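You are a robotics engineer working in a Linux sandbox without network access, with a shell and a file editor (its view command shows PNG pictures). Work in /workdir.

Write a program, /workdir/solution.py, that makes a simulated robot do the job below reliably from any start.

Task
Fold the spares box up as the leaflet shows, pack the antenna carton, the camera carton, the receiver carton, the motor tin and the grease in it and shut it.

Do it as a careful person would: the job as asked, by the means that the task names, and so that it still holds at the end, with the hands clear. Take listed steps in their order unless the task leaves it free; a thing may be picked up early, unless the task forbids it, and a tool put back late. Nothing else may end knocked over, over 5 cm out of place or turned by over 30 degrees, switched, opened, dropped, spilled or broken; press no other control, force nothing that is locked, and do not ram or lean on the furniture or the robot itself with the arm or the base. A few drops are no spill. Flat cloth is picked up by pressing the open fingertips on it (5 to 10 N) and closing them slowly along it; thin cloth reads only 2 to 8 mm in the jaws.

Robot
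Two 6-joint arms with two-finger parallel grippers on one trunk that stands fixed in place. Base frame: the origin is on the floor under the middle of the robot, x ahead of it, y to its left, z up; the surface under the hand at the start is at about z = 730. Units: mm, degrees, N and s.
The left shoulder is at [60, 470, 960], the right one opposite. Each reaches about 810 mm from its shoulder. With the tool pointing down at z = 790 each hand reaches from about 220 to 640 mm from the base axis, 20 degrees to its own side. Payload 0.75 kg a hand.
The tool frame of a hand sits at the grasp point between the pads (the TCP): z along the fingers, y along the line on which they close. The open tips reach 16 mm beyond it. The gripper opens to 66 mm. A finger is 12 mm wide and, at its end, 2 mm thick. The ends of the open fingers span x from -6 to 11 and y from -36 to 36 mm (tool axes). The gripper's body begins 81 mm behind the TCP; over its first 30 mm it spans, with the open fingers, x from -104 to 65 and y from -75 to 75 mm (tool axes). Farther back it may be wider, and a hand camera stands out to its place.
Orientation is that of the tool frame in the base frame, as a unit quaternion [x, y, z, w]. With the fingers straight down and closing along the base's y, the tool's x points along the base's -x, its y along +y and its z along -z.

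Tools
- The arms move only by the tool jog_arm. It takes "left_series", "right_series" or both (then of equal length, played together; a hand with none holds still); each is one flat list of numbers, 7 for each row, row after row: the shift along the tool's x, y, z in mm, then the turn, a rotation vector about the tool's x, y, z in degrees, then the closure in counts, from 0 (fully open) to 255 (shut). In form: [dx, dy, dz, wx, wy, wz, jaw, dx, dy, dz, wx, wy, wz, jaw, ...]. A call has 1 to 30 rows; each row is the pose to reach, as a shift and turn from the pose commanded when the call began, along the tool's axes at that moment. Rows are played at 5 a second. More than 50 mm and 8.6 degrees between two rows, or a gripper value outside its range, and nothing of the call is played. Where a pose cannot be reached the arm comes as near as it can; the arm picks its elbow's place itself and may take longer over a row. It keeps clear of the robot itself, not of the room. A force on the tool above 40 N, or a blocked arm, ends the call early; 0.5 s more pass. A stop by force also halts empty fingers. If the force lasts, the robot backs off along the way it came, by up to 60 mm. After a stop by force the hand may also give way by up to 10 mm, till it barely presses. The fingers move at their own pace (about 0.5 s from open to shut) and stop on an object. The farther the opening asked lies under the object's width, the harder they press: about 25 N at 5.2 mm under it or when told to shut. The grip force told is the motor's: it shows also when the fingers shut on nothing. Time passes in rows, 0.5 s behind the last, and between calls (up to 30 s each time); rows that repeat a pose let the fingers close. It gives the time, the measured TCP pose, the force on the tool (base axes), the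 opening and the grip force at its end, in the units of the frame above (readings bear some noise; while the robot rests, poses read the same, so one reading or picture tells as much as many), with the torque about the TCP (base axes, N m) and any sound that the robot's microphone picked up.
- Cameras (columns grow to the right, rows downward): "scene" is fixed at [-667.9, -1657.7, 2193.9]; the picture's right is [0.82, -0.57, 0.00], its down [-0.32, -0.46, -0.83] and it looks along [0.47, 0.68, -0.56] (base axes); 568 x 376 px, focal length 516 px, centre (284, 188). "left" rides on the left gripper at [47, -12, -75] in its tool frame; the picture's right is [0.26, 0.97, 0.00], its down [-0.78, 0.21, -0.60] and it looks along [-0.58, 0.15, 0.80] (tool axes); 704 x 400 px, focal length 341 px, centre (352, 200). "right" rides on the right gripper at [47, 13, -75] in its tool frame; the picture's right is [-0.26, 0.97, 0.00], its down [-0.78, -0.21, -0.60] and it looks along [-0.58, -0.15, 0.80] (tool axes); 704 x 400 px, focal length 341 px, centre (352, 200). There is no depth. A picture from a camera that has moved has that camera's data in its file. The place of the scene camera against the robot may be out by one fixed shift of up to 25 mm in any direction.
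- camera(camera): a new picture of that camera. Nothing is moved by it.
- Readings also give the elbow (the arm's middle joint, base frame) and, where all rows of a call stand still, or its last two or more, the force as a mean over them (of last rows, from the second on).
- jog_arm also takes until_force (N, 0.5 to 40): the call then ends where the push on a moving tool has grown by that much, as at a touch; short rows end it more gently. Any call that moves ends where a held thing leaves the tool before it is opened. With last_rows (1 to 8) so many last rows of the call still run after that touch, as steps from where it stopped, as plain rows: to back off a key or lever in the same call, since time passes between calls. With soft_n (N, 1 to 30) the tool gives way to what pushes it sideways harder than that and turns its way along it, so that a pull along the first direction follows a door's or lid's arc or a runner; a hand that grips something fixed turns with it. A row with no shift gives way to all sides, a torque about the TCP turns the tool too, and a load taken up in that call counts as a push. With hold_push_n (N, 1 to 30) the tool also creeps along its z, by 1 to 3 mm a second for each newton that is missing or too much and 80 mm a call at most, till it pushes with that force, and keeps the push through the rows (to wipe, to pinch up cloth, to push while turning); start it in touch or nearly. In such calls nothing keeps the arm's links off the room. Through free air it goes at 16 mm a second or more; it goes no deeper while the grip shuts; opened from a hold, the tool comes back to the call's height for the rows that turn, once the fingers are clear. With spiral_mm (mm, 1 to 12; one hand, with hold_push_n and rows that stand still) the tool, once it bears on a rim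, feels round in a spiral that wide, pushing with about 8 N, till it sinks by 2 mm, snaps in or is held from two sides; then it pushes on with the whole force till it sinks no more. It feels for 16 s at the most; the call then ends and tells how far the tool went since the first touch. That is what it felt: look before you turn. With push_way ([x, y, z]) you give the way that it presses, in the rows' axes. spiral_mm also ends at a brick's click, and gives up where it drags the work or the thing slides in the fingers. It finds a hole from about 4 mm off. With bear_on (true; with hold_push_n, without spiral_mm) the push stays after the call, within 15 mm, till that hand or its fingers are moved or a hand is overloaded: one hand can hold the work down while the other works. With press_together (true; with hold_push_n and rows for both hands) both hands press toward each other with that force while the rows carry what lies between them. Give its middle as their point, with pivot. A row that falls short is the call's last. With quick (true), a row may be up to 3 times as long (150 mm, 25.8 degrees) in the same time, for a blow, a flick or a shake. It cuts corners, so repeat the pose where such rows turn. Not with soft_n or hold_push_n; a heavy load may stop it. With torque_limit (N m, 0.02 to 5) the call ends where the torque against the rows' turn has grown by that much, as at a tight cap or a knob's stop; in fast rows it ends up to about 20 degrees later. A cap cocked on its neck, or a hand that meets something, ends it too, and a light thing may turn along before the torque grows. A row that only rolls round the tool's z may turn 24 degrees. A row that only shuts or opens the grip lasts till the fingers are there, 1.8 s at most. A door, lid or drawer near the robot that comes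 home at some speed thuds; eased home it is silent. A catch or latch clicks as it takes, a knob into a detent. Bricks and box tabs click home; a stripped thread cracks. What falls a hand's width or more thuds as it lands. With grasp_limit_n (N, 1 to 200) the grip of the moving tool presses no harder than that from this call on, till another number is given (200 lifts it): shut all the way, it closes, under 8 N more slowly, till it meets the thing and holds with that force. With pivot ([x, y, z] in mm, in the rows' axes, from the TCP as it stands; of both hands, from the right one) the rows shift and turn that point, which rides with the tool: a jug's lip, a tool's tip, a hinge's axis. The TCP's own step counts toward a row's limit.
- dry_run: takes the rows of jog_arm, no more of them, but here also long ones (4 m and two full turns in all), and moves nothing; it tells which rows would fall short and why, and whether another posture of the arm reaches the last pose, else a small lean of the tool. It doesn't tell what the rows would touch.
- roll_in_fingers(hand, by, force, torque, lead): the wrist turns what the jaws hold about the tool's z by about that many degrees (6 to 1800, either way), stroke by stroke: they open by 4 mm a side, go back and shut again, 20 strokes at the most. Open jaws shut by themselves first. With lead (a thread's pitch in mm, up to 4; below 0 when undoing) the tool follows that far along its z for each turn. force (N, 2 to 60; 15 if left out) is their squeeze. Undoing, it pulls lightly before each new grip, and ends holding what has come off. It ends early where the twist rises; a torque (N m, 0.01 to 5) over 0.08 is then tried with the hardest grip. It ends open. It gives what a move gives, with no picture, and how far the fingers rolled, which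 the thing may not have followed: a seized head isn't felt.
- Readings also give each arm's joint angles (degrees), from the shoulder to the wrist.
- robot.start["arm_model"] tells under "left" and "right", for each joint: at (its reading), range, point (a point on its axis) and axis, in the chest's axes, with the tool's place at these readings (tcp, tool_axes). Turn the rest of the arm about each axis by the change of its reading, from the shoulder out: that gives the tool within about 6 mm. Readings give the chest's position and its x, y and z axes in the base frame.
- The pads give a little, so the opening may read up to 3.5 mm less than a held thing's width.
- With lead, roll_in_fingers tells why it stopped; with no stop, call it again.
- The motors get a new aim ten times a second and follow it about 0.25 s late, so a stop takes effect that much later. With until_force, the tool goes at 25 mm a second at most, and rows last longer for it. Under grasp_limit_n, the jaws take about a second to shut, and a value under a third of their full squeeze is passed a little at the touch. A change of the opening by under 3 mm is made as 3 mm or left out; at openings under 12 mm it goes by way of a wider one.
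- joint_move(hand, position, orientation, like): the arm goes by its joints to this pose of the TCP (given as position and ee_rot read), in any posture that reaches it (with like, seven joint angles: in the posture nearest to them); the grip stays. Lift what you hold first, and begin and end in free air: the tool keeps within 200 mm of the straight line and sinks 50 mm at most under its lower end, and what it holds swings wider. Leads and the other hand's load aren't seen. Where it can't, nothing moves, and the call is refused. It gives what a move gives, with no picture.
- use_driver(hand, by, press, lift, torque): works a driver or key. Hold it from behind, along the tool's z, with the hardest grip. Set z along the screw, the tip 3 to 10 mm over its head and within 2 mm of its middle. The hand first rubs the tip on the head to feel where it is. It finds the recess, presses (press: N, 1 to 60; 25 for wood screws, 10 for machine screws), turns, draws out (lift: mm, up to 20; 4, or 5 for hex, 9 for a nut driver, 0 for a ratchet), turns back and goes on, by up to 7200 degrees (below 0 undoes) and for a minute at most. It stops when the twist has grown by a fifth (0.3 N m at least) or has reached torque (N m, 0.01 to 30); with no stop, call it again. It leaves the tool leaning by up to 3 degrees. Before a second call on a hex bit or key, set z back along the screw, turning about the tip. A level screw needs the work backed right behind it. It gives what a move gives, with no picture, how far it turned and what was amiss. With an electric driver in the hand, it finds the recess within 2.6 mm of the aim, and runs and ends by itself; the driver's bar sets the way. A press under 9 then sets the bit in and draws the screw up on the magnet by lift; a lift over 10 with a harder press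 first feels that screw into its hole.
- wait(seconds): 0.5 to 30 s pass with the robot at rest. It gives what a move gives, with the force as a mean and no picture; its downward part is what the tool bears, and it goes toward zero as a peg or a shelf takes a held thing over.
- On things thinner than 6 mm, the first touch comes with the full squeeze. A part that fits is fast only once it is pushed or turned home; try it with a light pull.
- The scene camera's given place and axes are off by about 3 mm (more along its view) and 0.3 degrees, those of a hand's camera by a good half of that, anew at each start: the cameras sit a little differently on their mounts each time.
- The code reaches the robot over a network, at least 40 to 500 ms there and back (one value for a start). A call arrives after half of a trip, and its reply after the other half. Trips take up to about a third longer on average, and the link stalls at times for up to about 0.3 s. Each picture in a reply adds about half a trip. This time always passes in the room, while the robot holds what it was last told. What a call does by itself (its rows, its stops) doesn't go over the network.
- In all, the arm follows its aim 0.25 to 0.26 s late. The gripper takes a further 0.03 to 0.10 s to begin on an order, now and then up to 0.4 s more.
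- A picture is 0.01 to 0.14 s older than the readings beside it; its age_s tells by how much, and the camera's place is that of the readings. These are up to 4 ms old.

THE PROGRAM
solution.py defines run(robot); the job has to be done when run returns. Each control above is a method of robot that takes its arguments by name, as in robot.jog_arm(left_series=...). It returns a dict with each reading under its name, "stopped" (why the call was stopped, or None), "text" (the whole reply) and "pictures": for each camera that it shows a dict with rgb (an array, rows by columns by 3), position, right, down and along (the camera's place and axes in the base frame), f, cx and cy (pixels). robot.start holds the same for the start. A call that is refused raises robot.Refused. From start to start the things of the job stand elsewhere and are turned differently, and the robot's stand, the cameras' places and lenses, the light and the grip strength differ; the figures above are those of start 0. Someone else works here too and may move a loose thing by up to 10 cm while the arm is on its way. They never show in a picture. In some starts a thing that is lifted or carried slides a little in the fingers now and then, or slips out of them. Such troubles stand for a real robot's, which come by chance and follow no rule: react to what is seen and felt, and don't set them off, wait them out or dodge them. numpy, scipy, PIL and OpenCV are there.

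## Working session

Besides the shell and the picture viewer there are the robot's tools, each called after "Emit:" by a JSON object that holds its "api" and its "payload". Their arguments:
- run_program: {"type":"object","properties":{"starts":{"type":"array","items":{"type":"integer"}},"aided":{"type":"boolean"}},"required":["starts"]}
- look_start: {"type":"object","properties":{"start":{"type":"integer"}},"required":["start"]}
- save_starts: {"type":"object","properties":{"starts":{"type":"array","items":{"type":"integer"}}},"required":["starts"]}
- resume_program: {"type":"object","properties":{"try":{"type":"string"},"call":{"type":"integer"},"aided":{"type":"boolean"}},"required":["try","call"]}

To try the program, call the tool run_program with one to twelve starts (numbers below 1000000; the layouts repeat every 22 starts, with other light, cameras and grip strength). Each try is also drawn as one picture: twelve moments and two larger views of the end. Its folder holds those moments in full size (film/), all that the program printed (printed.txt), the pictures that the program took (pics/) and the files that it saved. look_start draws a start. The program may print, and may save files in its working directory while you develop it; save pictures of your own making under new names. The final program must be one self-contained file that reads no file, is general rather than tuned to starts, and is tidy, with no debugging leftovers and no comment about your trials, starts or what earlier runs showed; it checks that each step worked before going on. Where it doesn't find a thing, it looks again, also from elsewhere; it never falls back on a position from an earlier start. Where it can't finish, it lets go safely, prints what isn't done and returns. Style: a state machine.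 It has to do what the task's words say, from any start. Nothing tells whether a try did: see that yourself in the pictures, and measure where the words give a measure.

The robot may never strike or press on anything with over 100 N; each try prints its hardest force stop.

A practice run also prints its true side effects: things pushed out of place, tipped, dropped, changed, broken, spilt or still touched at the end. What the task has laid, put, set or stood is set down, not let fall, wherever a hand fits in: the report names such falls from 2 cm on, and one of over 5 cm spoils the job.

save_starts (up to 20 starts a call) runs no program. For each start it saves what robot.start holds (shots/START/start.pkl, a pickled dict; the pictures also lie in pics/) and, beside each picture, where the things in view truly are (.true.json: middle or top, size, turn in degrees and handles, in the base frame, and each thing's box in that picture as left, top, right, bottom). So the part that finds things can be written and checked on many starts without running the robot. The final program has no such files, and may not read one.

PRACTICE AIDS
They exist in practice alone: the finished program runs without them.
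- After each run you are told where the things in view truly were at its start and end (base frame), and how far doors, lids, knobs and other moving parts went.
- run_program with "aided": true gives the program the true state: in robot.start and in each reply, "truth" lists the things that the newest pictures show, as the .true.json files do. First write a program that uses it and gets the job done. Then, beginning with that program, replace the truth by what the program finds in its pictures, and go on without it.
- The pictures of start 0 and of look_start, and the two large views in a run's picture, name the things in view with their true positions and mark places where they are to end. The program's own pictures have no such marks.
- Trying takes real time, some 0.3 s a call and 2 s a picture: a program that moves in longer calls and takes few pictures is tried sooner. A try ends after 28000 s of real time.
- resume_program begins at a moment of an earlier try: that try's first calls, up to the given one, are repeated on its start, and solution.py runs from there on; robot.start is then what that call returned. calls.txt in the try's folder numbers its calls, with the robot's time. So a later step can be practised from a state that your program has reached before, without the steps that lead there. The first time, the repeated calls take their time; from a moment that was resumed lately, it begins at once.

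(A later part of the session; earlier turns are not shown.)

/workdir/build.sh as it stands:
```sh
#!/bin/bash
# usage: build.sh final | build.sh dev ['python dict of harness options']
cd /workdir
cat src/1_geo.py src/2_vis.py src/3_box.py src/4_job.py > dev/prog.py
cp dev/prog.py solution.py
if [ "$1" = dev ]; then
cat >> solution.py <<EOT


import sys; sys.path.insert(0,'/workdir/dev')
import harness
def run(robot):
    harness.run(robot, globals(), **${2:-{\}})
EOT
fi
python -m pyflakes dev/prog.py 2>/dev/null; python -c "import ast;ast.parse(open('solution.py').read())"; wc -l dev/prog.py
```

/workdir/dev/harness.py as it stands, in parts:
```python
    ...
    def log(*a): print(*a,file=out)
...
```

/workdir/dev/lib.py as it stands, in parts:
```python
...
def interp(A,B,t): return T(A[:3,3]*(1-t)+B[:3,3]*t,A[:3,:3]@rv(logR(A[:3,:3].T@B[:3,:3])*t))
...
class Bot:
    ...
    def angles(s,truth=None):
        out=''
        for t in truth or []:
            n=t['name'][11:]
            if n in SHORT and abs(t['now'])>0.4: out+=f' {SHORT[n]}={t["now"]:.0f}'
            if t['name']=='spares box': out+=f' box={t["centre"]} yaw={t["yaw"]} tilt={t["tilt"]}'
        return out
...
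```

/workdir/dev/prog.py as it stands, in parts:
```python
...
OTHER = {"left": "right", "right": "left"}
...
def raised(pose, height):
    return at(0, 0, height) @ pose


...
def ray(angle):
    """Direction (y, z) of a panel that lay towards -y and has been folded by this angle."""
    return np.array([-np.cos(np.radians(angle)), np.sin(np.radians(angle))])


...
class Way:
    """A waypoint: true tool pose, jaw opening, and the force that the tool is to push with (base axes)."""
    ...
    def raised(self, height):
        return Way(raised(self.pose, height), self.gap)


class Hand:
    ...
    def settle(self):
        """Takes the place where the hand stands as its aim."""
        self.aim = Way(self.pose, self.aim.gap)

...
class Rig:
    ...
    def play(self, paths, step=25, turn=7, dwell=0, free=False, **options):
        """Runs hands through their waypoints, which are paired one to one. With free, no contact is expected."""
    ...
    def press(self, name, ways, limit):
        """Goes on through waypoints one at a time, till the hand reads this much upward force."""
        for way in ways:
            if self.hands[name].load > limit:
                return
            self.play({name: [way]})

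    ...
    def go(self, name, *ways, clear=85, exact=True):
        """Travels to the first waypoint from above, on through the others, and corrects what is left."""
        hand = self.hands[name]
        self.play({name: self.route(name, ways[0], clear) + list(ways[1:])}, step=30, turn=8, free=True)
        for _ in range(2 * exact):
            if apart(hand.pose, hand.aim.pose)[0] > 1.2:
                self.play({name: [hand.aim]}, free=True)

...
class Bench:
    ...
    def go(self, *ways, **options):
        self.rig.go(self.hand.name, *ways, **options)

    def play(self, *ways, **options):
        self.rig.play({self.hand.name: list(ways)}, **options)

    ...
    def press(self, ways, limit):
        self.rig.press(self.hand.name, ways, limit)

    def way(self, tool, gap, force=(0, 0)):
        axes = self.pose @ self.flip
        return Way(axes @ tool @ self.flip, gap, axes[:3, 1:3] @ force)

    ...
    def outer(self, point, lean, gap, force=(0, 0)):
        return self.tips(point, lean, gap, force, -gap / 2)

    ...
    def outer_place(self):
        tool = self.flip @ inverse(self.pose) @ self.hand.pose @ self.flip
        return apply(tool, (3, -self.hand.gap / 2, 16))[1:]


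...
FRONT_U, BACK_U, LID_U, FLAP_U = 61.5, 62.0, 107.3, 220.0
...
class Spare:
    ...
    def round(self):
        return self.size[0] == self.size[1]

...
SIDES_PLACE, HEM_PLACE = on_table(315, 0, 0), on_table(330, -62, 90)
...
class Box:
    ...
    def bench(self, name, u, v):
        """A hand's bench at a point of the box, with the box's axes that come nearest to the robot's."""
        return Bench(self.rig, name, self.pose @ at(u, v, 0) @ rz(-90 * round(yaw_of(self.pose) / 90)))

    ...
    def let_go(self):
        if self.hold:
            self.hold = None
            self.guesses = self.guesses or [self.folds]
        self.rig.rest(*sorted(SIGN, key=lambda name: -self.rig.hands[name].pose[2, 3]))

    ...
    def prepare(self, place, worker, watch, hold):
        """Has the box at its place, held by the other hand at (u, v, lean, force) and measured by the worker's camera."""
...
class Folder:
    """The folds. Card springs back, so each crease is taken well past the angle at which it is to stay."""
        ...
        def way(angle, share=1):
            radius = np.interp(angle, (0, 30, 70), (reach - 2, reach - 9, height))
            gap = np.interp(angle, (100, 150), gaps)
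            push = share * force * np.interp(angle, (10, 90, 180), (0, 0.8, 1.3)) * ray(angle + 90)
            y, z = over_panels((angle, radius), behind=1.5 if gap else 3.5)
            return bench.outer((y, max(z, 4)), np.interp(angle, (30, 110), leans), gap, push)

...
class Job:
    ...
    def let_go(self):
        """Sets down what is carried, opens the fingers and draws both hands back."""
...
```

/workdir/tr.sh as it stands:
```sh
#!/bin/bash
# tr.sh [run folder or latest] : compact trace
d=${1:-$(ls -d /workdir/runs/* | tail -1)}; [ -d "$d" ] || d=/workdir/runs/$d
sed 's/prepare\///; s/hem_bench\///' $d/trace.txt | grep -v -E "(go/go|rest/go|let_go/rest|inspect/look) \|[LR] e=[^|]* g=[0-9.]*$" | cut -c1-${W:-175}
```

Emit:
{"api": "resume_program", "payload": {"try": "059_start5", "call": 434, "aided": true}}

```text
start 5: the program ran to its end; ended at 1048 s after 88 calls; force stops 0; side effects: spares box lid is still touched; picture: runs/061_start5/film.png
truly, at the start (base frame, mm): spares box middle [417.0, 112.0, 731.0], turned -60.0 degrees; antenna carton middle [642.0, -197.0, 740.0], turned 116.0 degrees; spares box inside top [418.0, 113.0, 733.0], turned -60.0 degrees; camera carton middle [402.0, 332.0, 740.0], turned 97.0 degrees; receiver carton middle [536.0, 363.0, 739.0], turned 94.0 degrees; motor tin middle [298.0, -187.0, 741.0], turned -79.0 degrees; grease middle [492.0, -212.0, 740.0], turned 30.0 degrees; spares box right front ear middle [397.0, -26.0, 731.0], turned to -0.0 degrees (shut 90.0, open 0.0); spares box left side middle [362.0, 206.0, 731.0], turned to 0.0 degrees (shut 90.0, open 0.0); spares box left back ear middle [434.0, 248.0, 731.0], turned to 0.0 degrees (shut 90.0, open 0.0); spares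 box left front ear middle [287.0, 162.0, 731.0], turned to -0.0 degrees (shut 90.0, open 0.0); spares box inner wall middle [300.0, 43.0, 731.0], turned to 0.0 degrees (shut 90.0, open 0.0); spares box wall top middle [322.0, 56.0, 731.0], turned to -0.0 degrees (shut 90.0, open 0.0); spares box front wall middle [344.0, 69.0, 731.0], turned to -0.0 degrees (shut 90.0, open 0.0); spares box right side middle [472.0, 17.0, 731.0], turned to 0.0 degrees (shut 90.0, open 0.0); spares box back wall middle [490.0, 154.0, 731.0], turned to -0.0 degrees (shut 90.0, open 0.0)
truly, at the end (base frame, mm): spares box middle [339.0, -83.0, 732.0], turned -2.0 degrees; antenna carton middle [516.0, -454.0, 740.0], turned 116.0 degrees; camera carton middle [402.0, 332.0, 740.0], turned 97.0 degrees; receiver carton middle [536.0, 363.0, 739.0], turned 94.0 degrees; motor tin middle [491.0, -301.0, 741.0], turned -79.0 degrees; grease middle [492.0, -212.0, 740.0], turned 30.0 degrees; spares box lid middle [344.0, 81.0, 731.0], turned to -0.0 degrees (shut 90.0, open 0.0); spares box lid flap middle [346.0, 155.0, 732.0], turned to 0.9 degrees (shut 90.0, open 0.0); spares box right lid wing middle [442.0, 80.0, 731.0], turned to 0.2 degrees (shut 90.0, open 0.0); spares box back wall middle [341.0, 2.0, 731.0], turned to -0.0 degrees (shut 90.0, open 0.0); spares box left lid wing middle [245.0, 86.0, 732.0], turned to 0.5 degrees (shut 90.0, open 0.0); spares box left back ear middle [279.0, -23.0, 754.0], turned to 91.1 degrees (shut 90.0, open 0.0); spares box right side middle [425.0, -85.0, 754.0], turned to 89.9 degrees (shut 90.0, open 0.0); spares box left side middle [252.0, -80.0, 754.0], turned to 90.0 degrees (shut 90.0, open 0.0); spares box inner wall middle [337.0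, -137.0, 754.0], turned to 87.7 degrees (shut 90.0, open 0.0); spares box wall top middle [337.0, -141.0, 776.0], turned to 91.4 degrees (shut 90.0, open 0.0)
truly, parts that move: spares box right front ear turns from 90 (shut) to 0 (open) degrees: -0 at the start, -0 to -0 on the way, -0 at the end; spares box left side turns from 90 (shut) to 0 (open) degrees: 0 at the start, 0 to 90 on the way, 90 at the end; spares box left back ear turns from 90 (shut) to 0 (open) degrees: 0 at the start, 0 to 91.2 on the way, 91.1 at the end; spares box left front ear turns from 90 (shut) to 0 (open) degrees: -0 at the start, -0 to -0 on the way, -0 at the end; spares box inner wall turns from 90 (shut) to 0 (open) degrees: 0 at the start, 0 to 87.7 on the way, 87.7 at the end; spares box wall top turns from 90 (shut) to 0 (open) degrees: -0 at the start, -0 to 91.5 on the way, 91.4 at the end; spares box front wall turns from 90 (shut) to 0 (open) degrees: -0 at the start, -0 to 89.4 on the way, 89.4 at the end; spares box right side turns from 90 (shut) to 0 (open) degrees: 0 at the start, 0 to 90 on the way, 89.9 at the end
FLAP t=1048 FLA1
```

```bash
cd /workdir; W=200 ./tr.sh | grep -v "press/press" | sed 's/|R e=[^F]*//' | head -120
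```

```text
resumed /workdir/runs/060_start5/ckpt.pkl 434
== FLAP 0 at call 434
#436 922s let_go/rest/swing F=[-1 -0 -4] g=65.6
#439 929s let_go/rest/swing |L e=[-5.2 2.3 0.5] F=[1 -1 -6] g=0.0
#443 937s flap/prepare F=[-6 -11 20] g=0.0 box=[337 -65 732]@90
  #446 fit trust=0.990 0.1s err=[-3.6 0.0 -0.0] LS:86/90 LFE:83/90 RFE:83/90 LBE:99/91 RBE:96/91
   place [-7.1  0. ]
#452 949s flap/xpry/push_on |L e=[0.9 -0.3 -0.5] F=[-4 5 3] g=18.4 F=[-6 -13 25] g=0.0
   place [0.1 0.3]
#453 951s flap/xpry/push_on |L e=[0.8 -2.6 0.9] F=[-7 22 13] g=20.5 F=[0 -10 20] g=0.0
   place [1.5 0.4]
#454 953s flap/xpry/push_on |L e=[2.3 -3.4 -1.0] F=[6 12 -6] g=20.8 F=[-1 -13 19] g=0.0 box=[336 -68 731]@89 FLAP=12
RESULT lean 20.0 gap 18 push 16 lift 7 edge -35.5 end [-33.7   8. ] flap 11.7
#455 954s flap/xpry/push_on |L e=[1.0 -0.9 -1.1] F=[5 -4 -6] g=18.1 F=[-4 -7 20] g=0.0 FLAP=0
   place [-8.5  0. ]
#461 962s flap/xpry/push_on |L e=[-0.4 4.8 -0.7] F=[-6 12 15] g=18.6 F=[-2 -4 21] g=0.0
   place [-5.1  0.1]
#462 964s flap/xpry/push_on |L e=[-0.8 -5.1 0.4] F=[-4 17 11] g=19.7 F=[2 -8 17] g=0.0
   place [4.5 0.1]
#463 966s flap/xpry/push_on |L e=[-0.1 -2.3 -1.7] F=[7 13 -6] g=20.8 F=[0 -9 19] g=0.0 box=[336 -70 732]@89 FLAP=11
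RESULT lean 20.0 gap 18 push 16 lift 7 edge -32.5 end [-34.7   7.4] flap 10.8
#464 967s flap/xpry/push_on |L e=[-1.7 -0.2 -4.6] F=[4 -5 -6] g=18.1 F=[1 1 19] g=0.0 FLAP=0
   place [-8.8  0. ]
#469 974s flap/xpry/push_on |L e=[-0.1 6.6 -0.5] F=[-10 15 18] g=18.9 F=[-1 -2 20] g=0.0
   place [-7.1  0.3]
#470 976s flap/xpry/push_on |L e=[-2.5 -6.9 0.4] F=[-4 12 12] g=19.2 F=[-1 -9 20] g=0.0
   place [6.4 0.2]
#471 978s flap/xpry/push_on |L e=[-2.0 -0.4 -5.3] F=[6 9 -6] g=20.2 F=[-4 -13 20] g=0.0 FLAP=6
RESULT lean 20.0 gap 18 push 12 lift 5 edge -30.6 end [-36.5   3.9] flap 5.5
#472 980s flap/xpry/push_on |L e=[-1.2 -0.7 -3.3] F=[5 -4 -6] g=18.1 F=[1 1 20] g=0.0 FLAP=1
   place [-7.4  0. ]
#479 988s flap/xpry/push_on |L e=[0.1 -3.5 0.6] F=[-4 4 3] g=18.1 F=[3 1 20] g=0.0
   place [3.5 1.3]
#480 990s flap/xpry/push_on |L e=[-0.7 -7.2 0.7] F=[-5 16 2] g=19.7 F=[0 -12 18] g=0.0
   place [6.5 0.3]
#481 993s flap/xpry/push_on |L e=[0.7 -5.8 0.7] F=[6 11 -7] g=20.5 F=[0 -12 19] g=0.0 box=[335 -75 731]@89 FLAP=16
RESULT lean 20.0 gap 18 push 16 lift 7 edge -30.5 end [-31.1   9.7] flap 15.8
#482 995s flap/xpry/push_on |L e=[1.3 -1.6 -1.0] F=[3 -3 -6] g=18.1 F=[4 4 19] g=0.0 FLAP=1
   place [-6.6 -0. ]
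#489 1004s flap/xpry/push_on |L e=[0.2 -1.4 0.3] F=[-5 5 1] g=18.1 F=[-2 -3 21] g=0.0
   place [1.5 1.1]
#490 1006s flap/xpry/push_on |L e=[-3.2 -11.6 2.1] F=[-2 12 3] g=19.4 F=[4 -5 17] g=0.0
   place [11.2  1.8]
#491 1008s flap/xpry/push_on |L e=[-0.8 -5.5 -0.9] F=[6 10 -14] g=18.1 F=[-3 -16 18] g=0.0 box=[336 -78 732]@88
RESULT lean 11.0 gap 18 push 16 lift 7 edge -25.8 end [-30.    8.6] flap 1.8
#492 1010s flap/xpry/push_on |L e=[1.7 -0.4 -0.8] F=[6 -4 -5] g=18.1 F=[1 1 19] g=0.0
   place [-6.6  0. ]
#499 1018s flap/xpry/push_on |L e=[-0.9 -1.4 0.7] F=[-3 4 2] g=18.1 F=[2 1 19] g=0.0
   place [1.2 1.5]
#500 1020s flap/xpry/push_on |L e=[-6.6 -12.7 0.8] F=[-4 9 -1] g=18.1 F=[-2 -11 19] g=0.0
   place [12.8  0.7]
#501 1023s flap/xpry/push_on |L e=[-3.7 -2.1 -2.8] F=[3 9 -7] g=20.5 F=[-2 -12 20] g=0.0 FLAP=10
RESULT lean 11.0 gap 18 push 12 lift 5 edge -24.2 end [-34.9   6.5] flap 10.1
#502 1025s flap/xpry/push_on |L e=[0.0 -0.4 -0.8] F=[5 -5 -6] g=18.1 F=[-1 -2 21] g=0.0 FLAP=2
   place [-6.6  0. ]
#506 1031s flap/xpry/push_on |L e=[-0.7 -2.4 0.1] F=[-4 4 3] g=18.1 F=[2 -1 20] g=0.0
   place [2.4 0.9]
#507 1033s flap/xpry/push_on |L e=[-7.5 -14.9 1.7] F=[-4 11 3] g=19.7 F=[4 -4 18] g=0.0
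   place [14.3  1.4]
#508 1034s flap/xpry/push_on |L e=[-6.5 -2.2 0.8] F=[-10 22 8] g=20.5 F=[5 -6 17] g=0.0 FLAP=0
   place [-35.9   0.3]
#509 1035s flap/xpry/push_on |L e=[-6.2 -3.3 -0.3] F=[3 12 -4] g=20.5 F=[4 -4 16] g=0.0 box=[337 -80 731]@88
   place [-34.9   0.6]
#510 1035s flap/xpry/push_on |L e=[-5.9 -4.2 -1.4] F=[4 11 -6] g=20.5 F=[4 -5 16] g=0.0 FLAP=2
   place [-34.    1.3]
#511 1036s flap/xpry/push_on |L e=[-5.7 -4.6 -1.5] F=[5 11 -7] g=20.5 F=[4 -6 17] g=0.0 box=[338 -82 732]@88 FLAP=5
   place [-33.3   3.2]
#512 1037s flap/xpry/push_on |L e=[-6.0 -4.7 -2.2] F=[4 13 -6] g=20.8 F=[-2 -14 20] g=0.0 FLAP=7
   place [-33.1   4.4]
#513 1038s flap/xpry/push_on |L e=[-5.5 -4.4 -2.1] F=[5 12 -6] g=20.8 F=[-1 -13 19] g=0.0 FLAP=10
   place [-32.8   6.3]
#514 1039s flap/xpry/push_on |L e=[-5.6 -4.6 -2.2] F=[6 11 -5] g=20.8 F=[0 -13 19] g=0.0 FLAP=12
   place [-32.1   8.1]
#515 1040s flap/xpry/push_on |L e=[-5.6 -4.8 -2.9] F=[5 11 -6] g=20.5 F=[0 -13 19] g=0.0 FLAP=14
   place [-31.2   9.3]
#516 1041s flap/xpry/push_on |L e=[-10.2 -13.9 2.1] F=[0 -1 -5] g=18.1 F=[2 -7 17] g=0.0 FLAP=1
   place [-19.8  17.1]
#517 1042s flap/xpry/push_on |L e=[-16.2 -21.6 3.3] F=[2 -2 -6] g=18.1 F=[-0 -10 19] g=0.0
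   place [-11.   20.7]
#518 1043s flap/xpry/push_on |L e=[-14.0 -20.7 3.4] F=[3 -3 -6] g=18.1 F=[-2 -11 19] g=0.0
   place [-10.6  23. ]
#519 1044s flap/xpry/push_on |L e=[-12.5 -20.5 4.1] F=[6 -5 -5] g=18.1 F=[2 -8 17] g=0.0
   place [-9.2 25.8]
#520 1045s flap/xpry/push_on |L e=[-11.6 -18.3 3.0] F=[4 -5 -5] g=18.1 F=[3 -5 17] g=0.0
   place [-10.   26.7]
#521 1046s flap/xpry/push_on |L e=[-10.4 -15.9 2.0] F=[4 -4 -5] g=18.1 F=[1 -6 17] g=0.0
   place [-10.2  28.2]
RESULT lean 20.0 gap 18 push 16 lift 6 edge -22.7 end [-10.2  28.2] flap 0.9
#522 1048s flap/xpry/push_on |L e=[-0.1 0.9 -0.5] F=[3 -3 -6] g=18.1 F=[-2 -4 20] g=0.0
END FLAP t=1048 FLA1
```

```bash
cd /workdir; grep -h STOPPED runs/059_start*/trace.txt | cut -c1-210 | sed 's/the force on the tool passed.*//' ; for s in 2 4 13 19 3 8 5; do grep -h -A0 "pry/push_on" runs/059_start$s/trace.txt | grep -E "side/|raise_front|wing/" | awk 'NR%3==1' | cut -c1-120 | sed "s/^/$s /"; done | head -60
```

```text
#476 998s flap/pry/push_on |L e=[0.8 5.7 0.5] F=[-3 1 5] g=17.9 |R e=[0.9 2.1 1.3] F=[-2 -4 4] g=0.0 STOPPED stopped in row 6 (left hand): 
#335 798s flap/pry/push_on |L e=[-0.3 3.9 0.3] F=[1 -1 1] g=17.9 |R e=[1.2 1.7 1.2] F=[-2 -2 4] g=0.0 STOPPED stopped in row 6 (left hand): 
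#139 285s prepare/bring/drag |L e=[27.3 148.8 2.3] F=[2 -1 -1] g=0.0 |R e=[74.4 158.3 5.1] F=[-6 -7 4] g=0.0 STOPPED stopped in row 4 (left hand): 
#388 812s lock_hem/insist/insist |R e=[3.0 -0.3 4.1] F=[-1 -2 1] g=29.6 STOPPED stopped in row 4 (right hand): the held thing left the tool; the commanded pose  IW=56 FW=89
#522 1092s flap/pry/push_on |L e=[1.4 1.5 -0.1] F=[3 -4 -0] g=17.6 |R e=[1.2 3.7 0.6] F=[-1 -2 3] g=0.0 STOPPED stopped in row 6 (left hand): 
#331 780s lock_hem/insist/insist |R e=[2.8 -0.1 0.9] F=[2 2 1] g=31.1 STOPPED stopped in row 4 (right hand): the held thing left the tool; the commanded pose  FW=89 WT=93 IW=59
#435 979s flap/pry/push_on |L e=[1.5 -0.6 0.2] F=[1 -3 0] g=17.8 |R e=[0.4 5.0 2.1] F=[1 2 1] g=0.0 STOPPED stopped in row 5 (left hand): 
2 #143 290s side/pry/push_on |L e=[2.4 -3.4 1.3] F=[-3 14 25] g=0.0 |R e=[-0.0 0.4 0.7] F=[-4 -21 2] g=65.9
2 #176 345s side/pry/push_on |L e=[-0.6 -0.6 1.3] F=[-3 19 4] g=65.9 |R e=[2.5 1.3 0.4] F=[-3 -15 26] g=0.0
2 #294 620s raise_front/pry/push_on |L e=[4.4 -2.6 1.7] F=[-0 9 24] g=0.0 |R e=[1.1 -0.6 -0.1] F=[-1 -11 2] g=65.5
2 #305 638s raise_front/pry/push_on |L e=[4.4 -2.5 2.1] F=[-1 10 24] g=0.0 |R e=[1.4 0.3 0.1] F=[-5 -15 8] g=65.5
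2 #407 837s wing/pry/push_on |L e=[3.6 -1.9 1.4] F=[-3 15 28] g=0.0 |R e=[0.0 0.1 0.4] F=[-3 -22 6] g=32.0
2 #438 889s wing/pry/push_on |L e=[0.2 -0.8 0.5] F=[-5 22 6] g=32.4 |R e=[2.2 2.0 0.2] F=[-1 -14 27] g=0.0
4 #134 327s side/pry/push_on |L e=[2.3 -2.9 1.6] F=[-4 15 22] g=0.0 |R e=[-2.0 0.9 0.5] F=[-6 -23 3] g=66.1
4 #168 397s side/pry/push_on |L e=[-1.1 -1.3 -0.2] F=[-4 23 2] g=66.1 |R e=[1.4 1.4 1.3] F=[-2 -13 23] g=0.0
4 #269 679s raise_front/pry/push_on |L e=[0.6 -2.6 1.7] F=[-2 11 25] g=0.0 |R e=[0.2 0.2 0.1] F=[-4 -13 9] g=65.5
4 #282 704s raise_front/pry/push_on |L e=[0.9 -3.9 1.5] F=[-1 11 25] g=0.0 |R e=[1.3 0.7 0.3] F=[-3 -12 4] g=65.5
4 #393 968s wing/pry/push_on |L e=[1.3 -2.7 1.6] F=[-2 14 22] g=0.0 |R e=[-0.5 1.7 0.7] F=[-5 -23 2] g=33.1
4 #425 1034s wing/pry/push_on |L e=[0.0 -1.9 0.4] F=[-2 20 4] g=32.5 |R e=[2.2 2.2 1.1] F=[-3 -15 23] g=0.0
13 #172 358s side/pry/push_on |L e=[2.7 -0.8 0.7] F=[-4 14 22] g=0.0 |R e=[-0.7 0.6 0.1] F=[-6 -23 4] g=66.1
13 #206 419s side/pry/push_on |L e=[0.8 -0.7 0.2] F=[-5 21 9] g=66.1 |R e=[0.9 1.1 0.4] F=[-4 -15 25] g=0.0
13 #230 460s side/pry/push_on |L e=[-15.8 -23.8 5.7] F=[-3 6 3] g=63.5 |R e=[1.5 2.7 0.3] F=[-1 -9 22] g=0.0 box=[317 -5 73
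13 #255 502s side/pry/push_on |L e=[0.5 0.1 -0.1] F=[6 -7 -5] g=64.2 |R e=[1.6 3.0 0.3] F=[-2 -4 26] g=0.0 LS=55
13 #374 796s raise_front/pry/push_on |L e=[3.4 -1.7 1.2] F=[-2 3 22] g=0.0 |R e=[1.8 0.7 -0.9] F=[6 5 -4] g=63.8
13 #385 815s raise_front/pry/push_on |L e=[3.5 -1.8 1.1] F=[-0 -1 22] g=0.0 |R e=[0.1 0.3 0.6] F=[6 4 -3] g=63.8 LS=87 FW=9
13 #546 1140s wing/pry/push_on |L e=[1.9 -1.6 0.6] F=[-3 4 26] g=0.0 |R e=[-0.4 1.7 1.1] F=[4 6 -5] g=30.0 LW=32
13 #581 1202s wing/pry/push_on |L e=[-0.6 -2.4 1.0] F=[6 -5 -5] g=30.0 |R e=[1.8 4.2 0.5] F=[-3 -5 25] g=0.0
13 #603 1239s wing/pry/push_on |L e=[-0.5 -1.7 1.3] F=[6 -6 -4] g=30.4 |R e=[4.4 3.7 0.6] F=[-2 -3 24] g=0.0 RW=33
19 #126 301s side/pry/push_on |L e=[4.3 -2.1 1.5] F=[-4 16 20] g=0.0 |R e=[-3.5 0.4 0.2] F=[-4 -18 2] g=66.1
19 #161 366s side/pry/push_on |L e=[-0.1 0.1 0.1] F=[-2 18 2] g=66.1 |R e=[1.9 1.1 0.3] F=[-1 -11 21] g=0.0
19 #272 663s raise_front/pry/push_on |L e=[1.4 -3.0 1.4] F=[-3 16 26] g=0.0 |R e=[-0.8 0.3 -0.3] F=[-2 -12 3] g=65.5
19 #391 921s wing/pry/push_on |L e=[2.8 -2.7 1.5] F=[-2 15 23] g=0.0 |R e=[-2.0 1.2 0.8] F=[-4 -22 2] g=33.0
19 #424 984s wing/pry/push_on |L e=[-1.4 -0.4 0.7] F=[-3 21 4] g=32.8 |R e=[1.2 2.3 0.2] F=[-3 -17 27] g=0.0
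3 #170 349s side/pry/push_on |L e=[1.2 -2.0 1.8] F=[-5 16 24] g=0.8 |R e=[0.3 0.6 0.1] F=[-4 -21 7] g=66.0
3 #194 388s side/pry/push_on |L e=[1.4 -3.8 1.6] F=[-2 10 17] g=0.0 |R e=[-17.8 21.8 3.3] F=[-3 -4 1] g=64.4 box=[317 3 73
3 #214 425s side/pry/push_on |L e=[1.5 -4.4 1.5] F=[-3 3 19] g=0.0 |R e=[0.5 0.8 -2.7] F=[5 7 -4] g=66.0 RS=55
3 #251 487s side/pry/push_on |L e=[1.7 1.5 0.4] F=[5 -6 -3] g=65.6 |R e=[2.6 1.9 0.7] F=[0 -0 23] g=0.0 LS=20
3 #359 745s raise_front/pry/push_on |L e=[2.9 -1.8 1.6] F=[-3 3 20] g=0.0 |R e=[1.3 -1.3 -0.6] F=[6 5 -3] g=64.0 LS=85 RFE
3 #468 960s wing/pry/push_on |L e=[2.8 -0.2 1.4] F=[-3 5 26] g=0.0 |R e=[1.2 2.8 -0.8] F=[5 5 -4] g=29.6 LW=32
3 #502 1017s wing/pry/push_on |L e=[1.2 1.1 0.1] F=[5 -4 -4] g=30.4 |R e=[0.2 1.9 0.4] F=[-1 -2 30] g=0.0 RW=27
8 #164 369s side/pry/push_on |L e=[2.6 -1.7 1.5] F=[-5 16 22] g=0.0 |R e=[-0.9 0.1 0.3] F=[-4 -21 2] g=65.9
8 #199 435s side/pry/push_on |L e=[-1.6 -0.1 0.0] F=[-1 18 5] g=65.9 |R e=[1.6 1.0 1.0] F=[-3 -12 20] g=0.0
8 #299 700s raise_front/pry/push_on |L e=[3.8 -2.2 1.6] F=[-2 12 24] g=0.0 |R e=[0.7 -0.3 0.1] F=[-6 -16 9] g=65.6
8 #493 1104s wing/pry/push_on |L e=[2.2 -0.4 1.0] F=[-5 19 28] g=0.0 |R e=[1.3 0.8 0.5] F=[-2 -21 5] g=33.2
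8 #525 1165s wing/pry/push_on |L e=[0.8 -1.1 0.3] F=[-4 21 1] g=32.7 |R e=[0.8 1.4 1.4] F=[-2 -14 26] g=0.0
5 #115 258s side/pry/push_on |L e=[3.9 -3.4 1.5] F=[1 6 16] g=0.0 |R e=[1.2 0.4 -0.2] F=[-3 -22 11] g=66.2
5 #141 299s side/pry/push_on |L e=[4.6 -5.0 1.5] F=[0 6 16] g=0.0 |R e=[-16.9 24.4 6.2] F=[-2 -3 2] g=64.0 RS=56
5 #166 340s side/pry/push_on |L e=[4.2 -5.3 1.5] F=[3 -5 14] g=0.0 |R e=[-0.5 1.5 -2.5] F=[6 6 -5] g=63.7 RS=60
5 #223 435s side/pry/push_on |L e=[1.6 -0.1 0.1] F=[-4 20 4] g=66.2 |R e=[1.2 1.3 -0.0] F=[-4 -14 21] g=0.0
5 #340 718s raise_front/pry/push_on |L e=[-0.1 -3.0 1.8] F=[-4 12 22] g=0.0 |R e=[-0.2 0.4 -0.1] F=[-4 -13 4] g=65.3
5 #357 753s raise_front/pry/push_on |L e=[0.6 -4.6 1.5] F=[-2 8 20] g=0.0 |R e=[2.4 -0.8 -0.1] F=[-2 -16 12] g=65.9 box=[3
5 #373 788s raise_front/pry/push_on |L e=[0.5 -4.6 1.6] F=[-2 7 20] g=0.0 |R e=[-2.2 1.4 0.5] F=[-5 -14 5] g=65.9
5 #388 821s raise_front/pry/push_on |L e=[0.8 -4.8 1.5] F=[-4 8 21] g=0.0 |R e=[0.6 1.0 0.1] F=[-5 -12 10] g=65.9
```

```bash
cd /workdir && W=170 ./tr.sh 059_start5 | awk '/== HEM 0/,/== HEM 5/' | grep -v press/press | sed 's/|L e=[^F]*//' | head -48; cat > dev/p_pry.py <<'E'
def xpry(self, bench, reach, gap, lean, push, lift, angles, single=False, roll=0.25, down=3):
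    holder = self.rig.hands[OTHER[bench.hand.name]]
    held = holder.aim; top=angles[-1]
    def push_on(keys, step):
        ways = [bench.outer(point, lean + more, gap, force) for point, more, force in keys]
        braces = [Way(held.pose, held.gap, held.force - np.multiply(way.force, (0.6, 0.6, 0))) for way in ways]
        self.rig.play({bench.hand.name: ways, holder.name: braces}, step=step)
    start = -reach - 9
    bench.go(bench.outer((start, 25), lean, gap), bench.outer((start, 6), lean, gap), clear=0)
    bench.press([bench.outer((start, z), lean, gap) for z in (2.5, 0.5, -1.5, -3, -4.5)], 9)
    bench.pose = raised(bench.pose, np.clip(bench.outer_place()[1], -3, 2.5))
    bench.hand.aim = bench.outer((start, 0), lean, gap)
    push_on([((start + 3, 0), 0, (0, -2)), ((-reach, 0), 0, (2, -3)), ((-reach, 0), 0, (push, -3))], 3)
    log('   place', (bench.outer_place()+(reach,0)).round(1))
    edge = bench.outer_place()[0]
    bench.hand.aim = bench.outer((edge, 0), lean, gap, (push, -down))
    crease = np.array([edge + reach, 0])
    keys=[(crease + reach * ray(a), np.interp(a,(0,20,45),(0,roll*20,roll*20+12)), lift * min(a / 14, 1) * ray(a + 90) - push * np.interp(a, (20, 45), (1, 0.6)) * ray(a)) for a in angles]
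    if single:
        for k in keys: push_on([k], 5); log('   place', (bench.outer_place()-crease).round(1))
    else: push_on(keys, 5)
    end, lean = bench.outer_place(), lean + keys[-1][1]
    log('RESULT lean',lean,'gap',gap,'push',push,'lift',lift,'edge',round(edge,1),'end',(end-crease).round(1),'flap',TRUTH['spares box lid flap']['now'])
    bench.hand.settle()
    push_on([(point, 0, (0, 0)) for point in (end, end + (-8, 2), (start - 6, end[1] + 2))], 8)
def flap(self):
    box = self.box
    box.let_go()
    box.prepare(HEM_PLACE, "left", (285, 0), (172, 0, 42, 17))
    xpry(self, box.bench("left", FLAP_U, 0), 37, 26, 10, 14, 6, (0,2,5,8,11,14,17,20,24,28,32,36), single=1, roll=-0.1)
    raise SystemExit
Folder.flap = flap
E
./build.sh dev "dict(visits=3,troubles=1,until='WINGS',patch='/workdir/dev/p_pry.py')"
```

```text
== HEM 0 at call 314
#318 679s bring/carry/go |R e=[-1.0 -0.9 -0.5] F=[2 2 3] g=36.2
#319 680s bring/carry/go |R e=[0.8 1.7 -0.4] F=[-3 -7 1] g=36.2
#320 681s bring/carry/go |R e=[-1.4 -1.2 -2.7] F=[5 8 -4] g=36.2
#321 683s bring/carry |R e=[-0.1 0.5 -2.2] F=[-2 -3 2] g=1.9 RS=90
#322 688s bring/carry |R e=[1.0 -0.1 0.1] F=[-7 -9 2] g=1.9 box=[334 -62 732]@90/1
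#323 690s bring/carry |R e=[0.8 0.4 -3.8] F=[0 0 -3] g=29.7
  #325 fit trust=0.990 0.0s err=[-0.2 0.9 0.1] RFE:77/79 LBE:99/91 RBE:96/91
#330 705s raise_front/prepare F=[-3 7 18] g=0.0
  #333 fit trust=0.990 0.0s err=[0.7 -0.2 0.0] RFE:76/79 LBE:99/91 RBE:96/91
#340 718s raise_front/pry/push_on F=[-4 12 22] g=0.0 |R e=[-0.2 0.4 -0.1] F=[-4 -13 4] g=65.3
#341 722s raise_front/pry/push_on F=[-2 8 20] g=0.0 |R e=[-3.5 11.1 3.7] F=[0 -1 -5] g=63.7 IW=-1
#342 725s raise_front/pry/push_on F=[-5 5 20] g=0.0 |R e=[1.4 0.9 2.0] F=[6 5 -3] g=63.7
#346 735s raise_front/sweep |R e=[-1.9 -16.4 -0.5] F=[-4 -5 1] g=40.5
#347 737s raise_front/sweep |R e=[-1.2 1.2 1.3] F=[-5 -5 1] g=40.5
#348 742s raise_front/sweep |R e=[-0.2 -2.2 0.1] F=[-1 1 -6] g=40.5
== HEM 1 at call 348
  #350 fit trust=0.990 0.1s err=[-0.9 -0.1 -0.0] RFE:76/79 LBE:99/91 RBE:96/91 FW:-0/0
#357 753s raise_front/pry/push_on F=[-2 8 20] g=0.0 |R e=[2.4 -0.8 -0.1] F=[-2 -16 12] g=65.9 box=[335 -64 731]@90
#358 758s raise_front/pry/push_on F=[2 3 17] g=0.0 |R e=[-5.5 9.8 1.0] F=[0 0 -5] g=65.9
#359 760s raise_front/pry/push_on F=[0 -2 19] g=0.0 |R e=[-0.7 -0.1 -1.7] F=[6 4 -3] g=65.9
#362 769s raise_front/sweep |R e=[-2.6 -15.3 -2.2] F=[-5 -4 1] g=40.5
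#363 772s raise_front/sweep |R e=[-2.9 2.1 1.6] F=[-5 -5 1] g=40.5
#364 776s raise_front/sweep |R e=[-0.3 -0.8 -0.6] F=[0 0 -5] g=40.5
== HEM 2 at call 364
  #366 fit trust=0.990 0.1s err=[0.0 0.1 -0.1] RFE:76/79 LBE:99/91 RBE:96/91 FW:-0/0
#373 788s raise_front/pry/push_on F=[-2 7 20] g=0.0 |R e=[-2.2 1.4 0.5] F=[-5 -14 5] g=65.9
#374 792s raise_front/pry/push_on F=[-2 5 18] g=0.0 |R e=[-7.5 11.5 3.2] F=[-1 1 -5] g=65.9 WT=2
#375 794s raise_front/pry/push_on F=[-2 2 20] g=0.0 |R e=[-0.6 1.0 0.8] F=[6 6 -4] g=65.9
#379 805s raise_front/sweep |R e=[-3.1 -15.4 -1.5] F=[-5 -5 1] g=40.2
#380 807s raise_front/sweep |R e=[-4.4 2.7 1.5] F=[-5 -6 0] g=40.2
#381 812s raise_front/sweep |R e=[-1.5 -1.0 0.1] F=[-0 0 -6] g=40.2
== HEM 3 at call 381
  #383 fit trust=0.990 0.1s err=[0.6 0.1 -0.3] RFE:76/79 LBE:99/91 RBE:96/91 FW:-0/0
#388 821s raise_front/pry/push_on F=[-4 8 21] g=0.0 |R e=[0.6 1.0 0.1] F=[-5 -12 10] g=65.9
#389 826s raise_front/pry/push_on F=[-0 6 20] g=0.0 |R e=[0.1 3.2 -0.5] F=[0 -3 -6] g=65.9 IW=11 WT=16 FW=29 RS=87
#390 828s raise_front/pry/push_on F=[-2 3 19] g=0.0 |R e=[1.1 -0.6 0.1] F=[6 4 -4] g=65.9 LS=86 IW=-0 WT=4 FW=8
#393 837s raise_front/sweep |R e=[1.5 -19.2 -1.7] F=[-4 -6 2] g=40.8 RFE=86 LFE=85 IW=6 WT=11 FW=68 RS=84
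#394 840s raise_front/sweep |R e=[1.2 -2.7 0.6] F=[-5 -6 0] g=40.8 RFE=88 LFE=88 WT=10 FW=82
#395 844s raise_front/sweep |R e=[-0.9 -1.5 -0.6] F=[1 -0 -6] g=40.5 RFE=79 LS=82 IW=1 WT=5 FW=40
== HEM 4 at call 395
#396 846s inspect/look |R e=[-1.7 0.1 0.6] F=[-5 -6 -2] g=65.6 LFE=78
  #397 fit trust=0.989 0.1s err=[-0.0 -0.5 -0.5] LBE:99/91 RBE:96/91 FW:43/40 WT:0/5
#401 856s crease_wall_top |R e=[0.7 0.3 -0.1] F=[-5 -6 5] g=2.2 IW=-1 WT=-1 FW=45
#402 859s crease_wall_top |R e=[1.5 0.3 6.0] F=[-7 -8 10] g=2.4 IW=6 WT=77 FW=22
#403 862s crease_wall_top |R e=[1.3 -0.9 1.5] F=[1 1 -6] g=20.2 IW=1 WT=39 FW=30
== HEM 5 at call 403
1767 dev/prog.py
```

Emit:
{"api": "resume_program", "payload": {"try": "059_start5", "call": 434, "aided": true}}

```text
start 5: the program ran to its end; ended at 963 s after 32 calls; force stops 0; side effects: spares box lid is still touched; picture: runs/062_start5/film.png
truly, at the start (base frame, mm): spares box middle [417.0, 112.0, 731.0], turned -60.0 degrees; antenna carton middle [642.0, -197.0, 740.0], turned 116.0 degrees; spares box inside top [418.0, 113.0, 733.0], turned -60.0 degrees; camera carton middle [402.0, 332.0, 740.0], turned 97.0 degrees; receiver carton middle [536.0, 363.0, 739.0], turned 94.0 degrees; motor tin middle [298.0, -187.0, 741.0], turned -79.0 degrees; grease middle [492.0, -212.0, 740.0], turned 30.0 degrees; spares box right front ear middle [397.0, -26.0, 731.0], turned to -0.0 degrees (shut 90.0, open 0.0); spares box left side middle [362.0, 206.0, 731.0], turned to 0.0 degrees (shut 90.0, open 0.0); spares box left back ear middle [434.0, 248.0, 731.0], turned to 0.0 degrees (shut 90.0, open 0.0); spares box left front ear middle [287.0, 162.0, 731.0], turned to -0.0 degrees (shut 90.0,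 open 0.0); spares box inner wall middle [300.0, 43.0, 731.0], turned to 0.0 degrees (shut 90.0, open 0.0); spares box wall top middle [322.0, 56.0, 731.0], turned to -0.0 degrees (shut 90.0, open 0.0); spares box front wall middle [344.0, 69.0, 731.0], turned to -0.0 degrees (shut 90.0, open 0.0); spares box right side middle [472.0, 17.0, 731.0], turned to 0.0 degrees (shut 90.0, open 0.0); spares box back wall middle [490.0, 154.0, 731.0], turned to -0.0 degrees (shut 90.0, open 0.0)
truly, at the end (base frame, mm): spares box middle [337.0, -65.0, 732.0], turned 0.0 degrees; antenna carton middle [516.0, -454.0, 740.0], turned 116.0 degrees; camera carton middle [402.0, 332.0, 740.0], turned 97.0 degrees; receiver carton middle [536.0, 363.0, 739.0], turned 94.0 degrees; motor tin middle [491.0, -301.0, 741.0], turned -79.0 degrees; grease middle [492.0, -212.0, 740.0], turned 30.0 degrees; spares box lid middle [338.0, 99.0, 731.0], turned to 0.0 degrees (shut 90.0, open 0.0); spares box lid flap middle [338.0, 173.0, 734.0], turned to 9.6 degrees (shut 90.0, open 0.0); spares box back wall middle [338.0, 20.0, 731.0], turned to -0.1 degrees (shut 90.0, open 0.0); spares box right lid wing middle [436.0, 101.0, 731.0], turned to 0.2 degrees (shut 90.0, open 0.0); spares box left lid wing middle [239.0, 102.0, 732.0], turned to 0.5 degrees (shut 90.0, open 0.0); spares box left back ear middle [276.0, -7.0, 754.0], turned to 91.2 degrees (shut 90.0, open 0.0); spares box right side middle [424.0, -65.0, 754.0], turned to 90.0 degrees (shut 90.0, open 0.0); spares box left side middle [251.0, -64.0, 754.0], turned to 90.0 degrees (shut 90.0, open 0.0); spares box inner wall middle [337.0, -119.0, 754.0], turned to 87.6 degrees (shut 90.0, open 0.0); spares box wall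 top middle [337.0, -123.0, 776.0], turned to 91.5 degrees (shut 90.0, open 0.0)
truly, parts that move: spares box right front ear turns from 90 (shut) to 0 (open) degrees: -0 at the start, -0 to -0 on the way, -0 at the end; spares box left side turns from 90 (shut) to 0 (open) degrees: 0 at the start, 0 to 90 on the way, 90 at the end; spares box left back ear turns from 90 (shut) to 0 (open) degrees: 0 at the start, 0 to 91.2 on the way, 91.2 at the end; spares box left front ear turns from 90 (shut) to 0 (open) degrees: -0 at the start, -0 to -0 on the way, -0 at the end; spares box inner wall turns from 90 (shut) to 0 (open) degrees: 0 at the start, 0 to 87.6 on the way, 87.6 at the end; spares box wall top turns from 90 (shut) to 0 (open) degrees: -0 at the start, -0 to 91.5 on the way, 91.5 at the end; spares box front wall turns from 90 (shut) to 0 (open) degrees: -0 at the start, -0 to 89.4 on the way, 89.4 at the end; spares box right side turns from 90 (shut) to 0 (open) degrees: 0 at the start, 0 to 90 on the way, 90 at the end
FLAP t=963 FLA1
```

```bash
cd /workdir; W=200 ./tr.sh | grep -v "press/press" | sed 's/|R e=[^F]*//' | head -120
```

```text
resumed /workdir/runs/061_start5/ckpt.pkl 434
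== FLAP 0 at call 434
#436 922s let_go/rest/swing F=[-1 -0 -4] g=65.6
#439 929s let_go/rest/swing |L e=[-5.2 2.3 0.5] F=[1 -1 -6] g=0.0
#441 935s flap/prepare F=[-0 -3 18] g=0.0 box=[337 -65 732]@90
  #445 fit trust=0.990 0.1s err=[-3.5 -0.0 -0.1] LS:86/90 LFE:83/90 RFE:83/90 LBE:99/91 RBE:96/91
#453 949s flap/xpry/push_on |L e=[-0.4 -2.0 0.6] F=[-2 16 4] g=28.1 F=[-2 -17 28] g=0.0
   place [0.9 0.5]
#454 950s flap/xpry/push_on |L e=[-0.4 -1.1 0.6] F=[-4 18 1] g=28.1 F=[-3 -15 28] g=0.0
   place [-37.    0.5]
#455 951s flap/xpry/push_on |L e=[-0.3 -0.9 -0.1] F=[1 16 -8] g=28.1 F=[-4 -17 29] g=0.0
   place [-37.1   1. ]
#456 952s flap/xpry/push_on |L e=[-0.2 -0.7 0.5] F=[-1 14 -8] g=27.8 F=[-4 -16 27] g=0.0 FLAP=5
   place [-37.    3.6]
#457 953s flap/xpry/push_on |L e=[-0.0 -0.6 0.2] F=[-0 15 -8] g=28.1 F=[-3 -15 28] g=0.0 FLAP=7
   place [-37.    5.2]
#458 954s flap/xpry/push_on |L e=[0.2 -0.6 0.3] F=[-0 16 -8] g=28.1 F=[-3 -15 27] g=0.0 FLAP=11
   place [-36.6   7.2]
#459 954s flap/xpry/push_on |L e=[0.2 -0.8 1.6] F=[-1 16 -7] g=28.1 F=[0 -11 26] g=0.0 FLAP=16
   place [-36.   10.3]
#460 955s flap/xpry/push_on |L e=[-0.0 -1.1 1.6] F=[-1 16 -8] g=28.1 F=[-1 -12 27] g=0.0 FLAP=18
   place [-35.3  12.3]
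#461 956s flap/xpry/push_on |L e=[0.1 -0.9 0.8] F=[-2 17 -6] g=28.4 F=[-2 -13 27] g=0.0 FLAP=20
   place [-35.   13.3]
#462 958s flap/xpry/push_on |L e=[-0.2 -1.9 2.6] F=[4 11 -1] g=28.6 F=[-2 -12 26] g=0.0 FLAP=27
   place [-33.3  17.5]
#463 959s flap/xpry/push_on |L e=[-13.4 -20.7 6.1] F=[-1 -2 -4] g=25.9 F=[-2 -12 25] g=0.0 FLAP=10
   place [-11.6  23.3]
#464 960s flap/xpry/push_on |L e=[-8.4 -23.3 7.9] F=[6 -5 -4] g=25.9 F=[-2 -11 27] g=0.0
   place [-7.6 27.2]
#465 960s flap/xpry/push_on |L e=[-9.3 -20.9 6.3] F=[7 -5 -4] g=25.9 F=[-2 -10 26] g=0.0
   place [-8.6 27.9]
RESULT lean 15.68 gap 26 push 14 lift 6 edge -36.1 end [-8.6 27.9] flap 9.6
#466 963s flap/xpry/push_on |L e=[-0.2 -2.3 0.2] F=[6 -4 -5] g=25.9 F=[-0 -1 25] g=0.0
END FLAP t=963 FLA1
```

```bash
cd /workdir && cat > dev/p_pry.py <<'E'
def xpry(self, bench, reach, gap, lean, push, lift, angles, roll=0.25, down=3, key='lid flap', pushes=(12,10,8,6,4,2)):
    holder = self.rig.hands[OTHER[bench.hand.name]]
    held = holder.aim; top=angles[-1]
    def push_on(keys, step):
        ways = [bench.outer(point, lean + more, gap, force) for point, more, force in keys]
        braces = [Way(held.pose, held.gap, held.force - np.multiply(way.force, (0.6, 0.6, 0))) for way in ways]
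        self.rig.play({bench.hand.name: ways, holder.name: braces}, step=step)
    start = -reach - 9
    bench.go(bench.outer((start, 25), lean, gap), bench.outer((start, 6), lean, gap), clear=0)
    bench.press([bench.outer((start, z), lean, gap) for z in (2.5, 0.5, -1.5, -3, -4.5)], 9)
    bench.pose = raised(bench.pose, np.clip(bench.outer_place()[1], -3, 2.5))
    bench.hand.aim = bench.outer((start, 0), lean, gap)
    push_on([((start + 3, 0), 0, (0, -2)), ((-reach, 0), 0, (2, -3)), ((-reach, 0), 0, (push, -3))], 3)
    edge = bench.outer_place()[0]
    bench.hand.aim = bench.outer((edge, 0), lean, gap, (push, -down))
    crease = np.array([edge + reach, 0])
    k=lambda a,p:(crease + reach * ray(a), a*roll, lift * min(a / 14, 1) * ray(a + 90) - p * ray(a))
    push_on([k(a,push) for a in angles], 5)
    now=lambda:TRUTH['spares box '+key]['now']
    o=f'RESULT lean {lean} roll {roll} gap {gap} edge {edge:.1f}: {push}:{now():.1f}'
    for p in pushes:
        if now()<6: break
        push_on([k(top,p)],5); o+=f' {p}:{now():.1f}/g{bench.hand.gap-gap:.1f}'
    log(o)
    end, lean = bench.outer_place(), lean + roll*top
    bench.hand.settle()
    push_on([(point, 0, (0, 0)) for point in (end, end + (-8, 2), (start - 6, end[1] + 2))], 8)
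    log('RESULT rest',now())
def flap(self):
    box = self.box
    box.let_go()
    box.prepare(HEM_PLACE, "left", (285, 0), (172, 0, 42, 17))
    for gap,lean,roll in ((26,16,0),(26,10,0.25),(26,10,-0.1),(30,8,-0.2),(26,10,-0.1)):
        xpry(self, box.bench("left", FLAP_U, 0), 37, gap, lean, 14, 6, (0,2,4,6,8,10,12,13), roll=roll)
    raise SystemExit
Folder.flap = flap
E
./build.sh dev "dict(visits=3,troubles=1,until='WINGS',patch='/workdir/dev/p_pry.py')"
```

```text
1767 dev/prog.py
```

Emit:
{"api": "resume_program", "payload": {"try": "059_start5", "call": 434, "aided": true}}

```text
start 5: the program ran to its end; ended at 1026 s after 86 calls; force stops 0; side effects: spares box lid is still touched; picture: runs/063_start5/film.png
truly, at the start (base frame, mm): spares box middle [417.0, 112.0, 731.0], turned -60.0 degrees; antenna carton middle [642.0, -197.0, 740.0], turned 116.0 degrees; spares box inside top [418.0, 113.0, 733.0], turned -60.0 degrees; camera carton middle [402.0, 332.0, 740.0], turned 97.0 degrees; receiver carton middle [536.0, 363.0, 739.0], turned 94.0 degrees; motor tin middle [298.0, -187.0, 741.0], turned -79.0 degrees; grease middle [492.0, -212.0, 740.0], turned 30.0 degrees; spares box right front ear middle [397.0, -26.0, 731.0], turned to -0.0 degrees (shut 90.0, open 0.0); spares box left side middle [362.0, 206.0, 731.0], turned to 0.0 degrees (shut 90.0, open 0.0); spares box left back ear middle [434.0, 248.0, 731.0], turned to 0.0 degrees (shut 90.0, open 0.0); spares box left front ear middle [287.0, 162.0, 731.0], turned to -0.0 degrees (shut 90.0, open 0.0); spares box inner wall middle [300.0, 43.0, 731.0], turned to 0.0 degrees (shut 90.0, open 0.0); spares box wall top middle [322.0, 56.0, 731.0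], turned to -0.0 degrees (shut 90.0, open 0.0); spares box front wall middle [344.0, 69.0, 731.0], turned to -0.0 degrees (shut 90.0, open 0.0); spares box right side middle [472.0, 17.0, 731.0], turned to 0.0 degrees (shut 90.0, open 0.0); spares box back wall middle [490.0, 154.0, 731.0], turned to -0.0 degrees (shut 90.0, open 0.0)
truly, at the end (base frame, mm): spares box middle [337.0, -66.0, 732.0], turned -1.0 degrees; antenna carton middle [516.0, -454.0, 740.0], turned 116.0 degrees; camera carton middle [402.0, 332.0, 740.0], turned 97.0 degrees; receiver carton middle [536.0, 363.0, 739.0], turned 94.0 degrees; motor tin middle [491.0, -301.0, 741.0], turned -79.0 degrees; grease middle [492.0, -212.0, 740.0], turned 30.0 degrees; spares box lid middle [339.0, 97.0, 731.0], turned to 0.0 degrees (shut 90.0, open 0.0); spares box lid flap middle [339.0, 172.0, 731.0], turned to 0.1 degrees (shut 90.0, open 0.0); spares box back wall middle [338.0, 18.0, 731.0], turned to -0.1 degrees (shut 90.0, open 0.0); spares box right lid wing middle [437.0, 99.0, 731.0], turned to 0.2 degrees (shut 90.0, open 0.0); spares box left lid wing middle [240.0, 101.0, 732.0], turned to 0.5 degrees (shut 90.0, open 0.0); spares box left back ear middle [277.0, -8.0, 754.0], turned to 91.1 degrees (shut 90.0, open 0.0); spares box right side middle [424.0, -67.0, 754.0], turned to 89.9 degrees (shut 90.0, open 0.0); spares box left side middle [251.0, -65.0, 754.0], turned to 90.0 degrees (shut 90.0, open 0.0); spares box inner wall middle [337.0, -121.0, 754.0], turned to 87.7 degrees (shut 90.0, open 0.0); spares box wall top middle [336.0, -125.0, 776.0], turned to 91.4 degrees (shut 90.0, open 0.0)
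truly, parts that move: spares box right front ear turns from 90 (shut) to 0 (open) degrees: -0 at the start, -0 to -0 on the way, -0 at the end; spares box left side turns from 90 (shut) to 0 (open) degrees: 0 at the start, 0 to 90 on the way, 90 at the end; spares box left back ear turns from 90 (shut) to 0 (open) degrees: 0 at the start, 0 to 91.2 on the way, 91.1 at the end; spares box left front ear turns from 90 (shut) to 0 (open) degrees: -0 at the start, -0 to -0 on the way, -0 at the end; spares box inner wall turns from 90 (shut) to 0 (open) degrees: 0 at the start, 0 to 87.7 on the way, 87.7 at the end; spares box wall top turns from 90 (shut) to 0 (open) degrees: -0 at the start, -0 to 91.5 on the way, 91.4 at the end; spares box front wall turns from 90 (shut) to 0 (open) degrees: -0 at the start, -0 to 89.4 on the way, 89.4 at the end; spares box right side turns from 90 (shut) to 0 (open) degrees: 0 at the start, 0 to 90 on the way, 89.9 at the end
FLAP t=1026 FLA1
```

```bash
cd /workdir; W=200 ./tr.sh | grep -E "RESULT|PRINT|END"
```

```text
RESULT lean 16 roll 0 gap 26 edge -35.9: 14:9.0 12:9.6/g2.1 10:10.0/g2.4 8:10.5/g1.8 6:10.9/g1.8 4:11.1/g1.5 2:0.1/g-0.1
RESULT rest 0.1
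RESULT lean 10 roll 0.25 gap 26 edge -35.5: 14:6.9 12:7.9/g2.4 10:8.2/g1.8 8:8.4/g1.8 6:8.7/g1.3 4:8.9/g1.3 2:9.3/g0.7
RESULT rest 0.5
RESULT lean 10 roll -0.1 gap 26 edge -35.8: 14:8.9 12:9.4/g2.1 10:9.8/g1.8 8:10.3/g1.8 6:10.7/g1.3 4:11.1/g1.3 2:0.3/g-0.1
RESULT rest 0.3
RESULT lean 8 roll -0.2 gap 30 edge -35.5: 14:12.6 12:13.2/g2.1 10:13.6/g1.9 8:13.9/g1.6 6:14.3/g1.6 4:14.5/g1.1 2:0.1/g-0.3
RESULT rest 0.1
RESULT lean 10 roll -0.1 gap 26 edge -35.5: 14:11.7 12:12.2/g2.4 10:12.6/g2.4 8:12.9/g1.8 6:13.4/g1.5 4:13.7/g1.3 2:0.1/g-0.1
RESULT rest 0.1
END FLAP t=1026 FLA1
```

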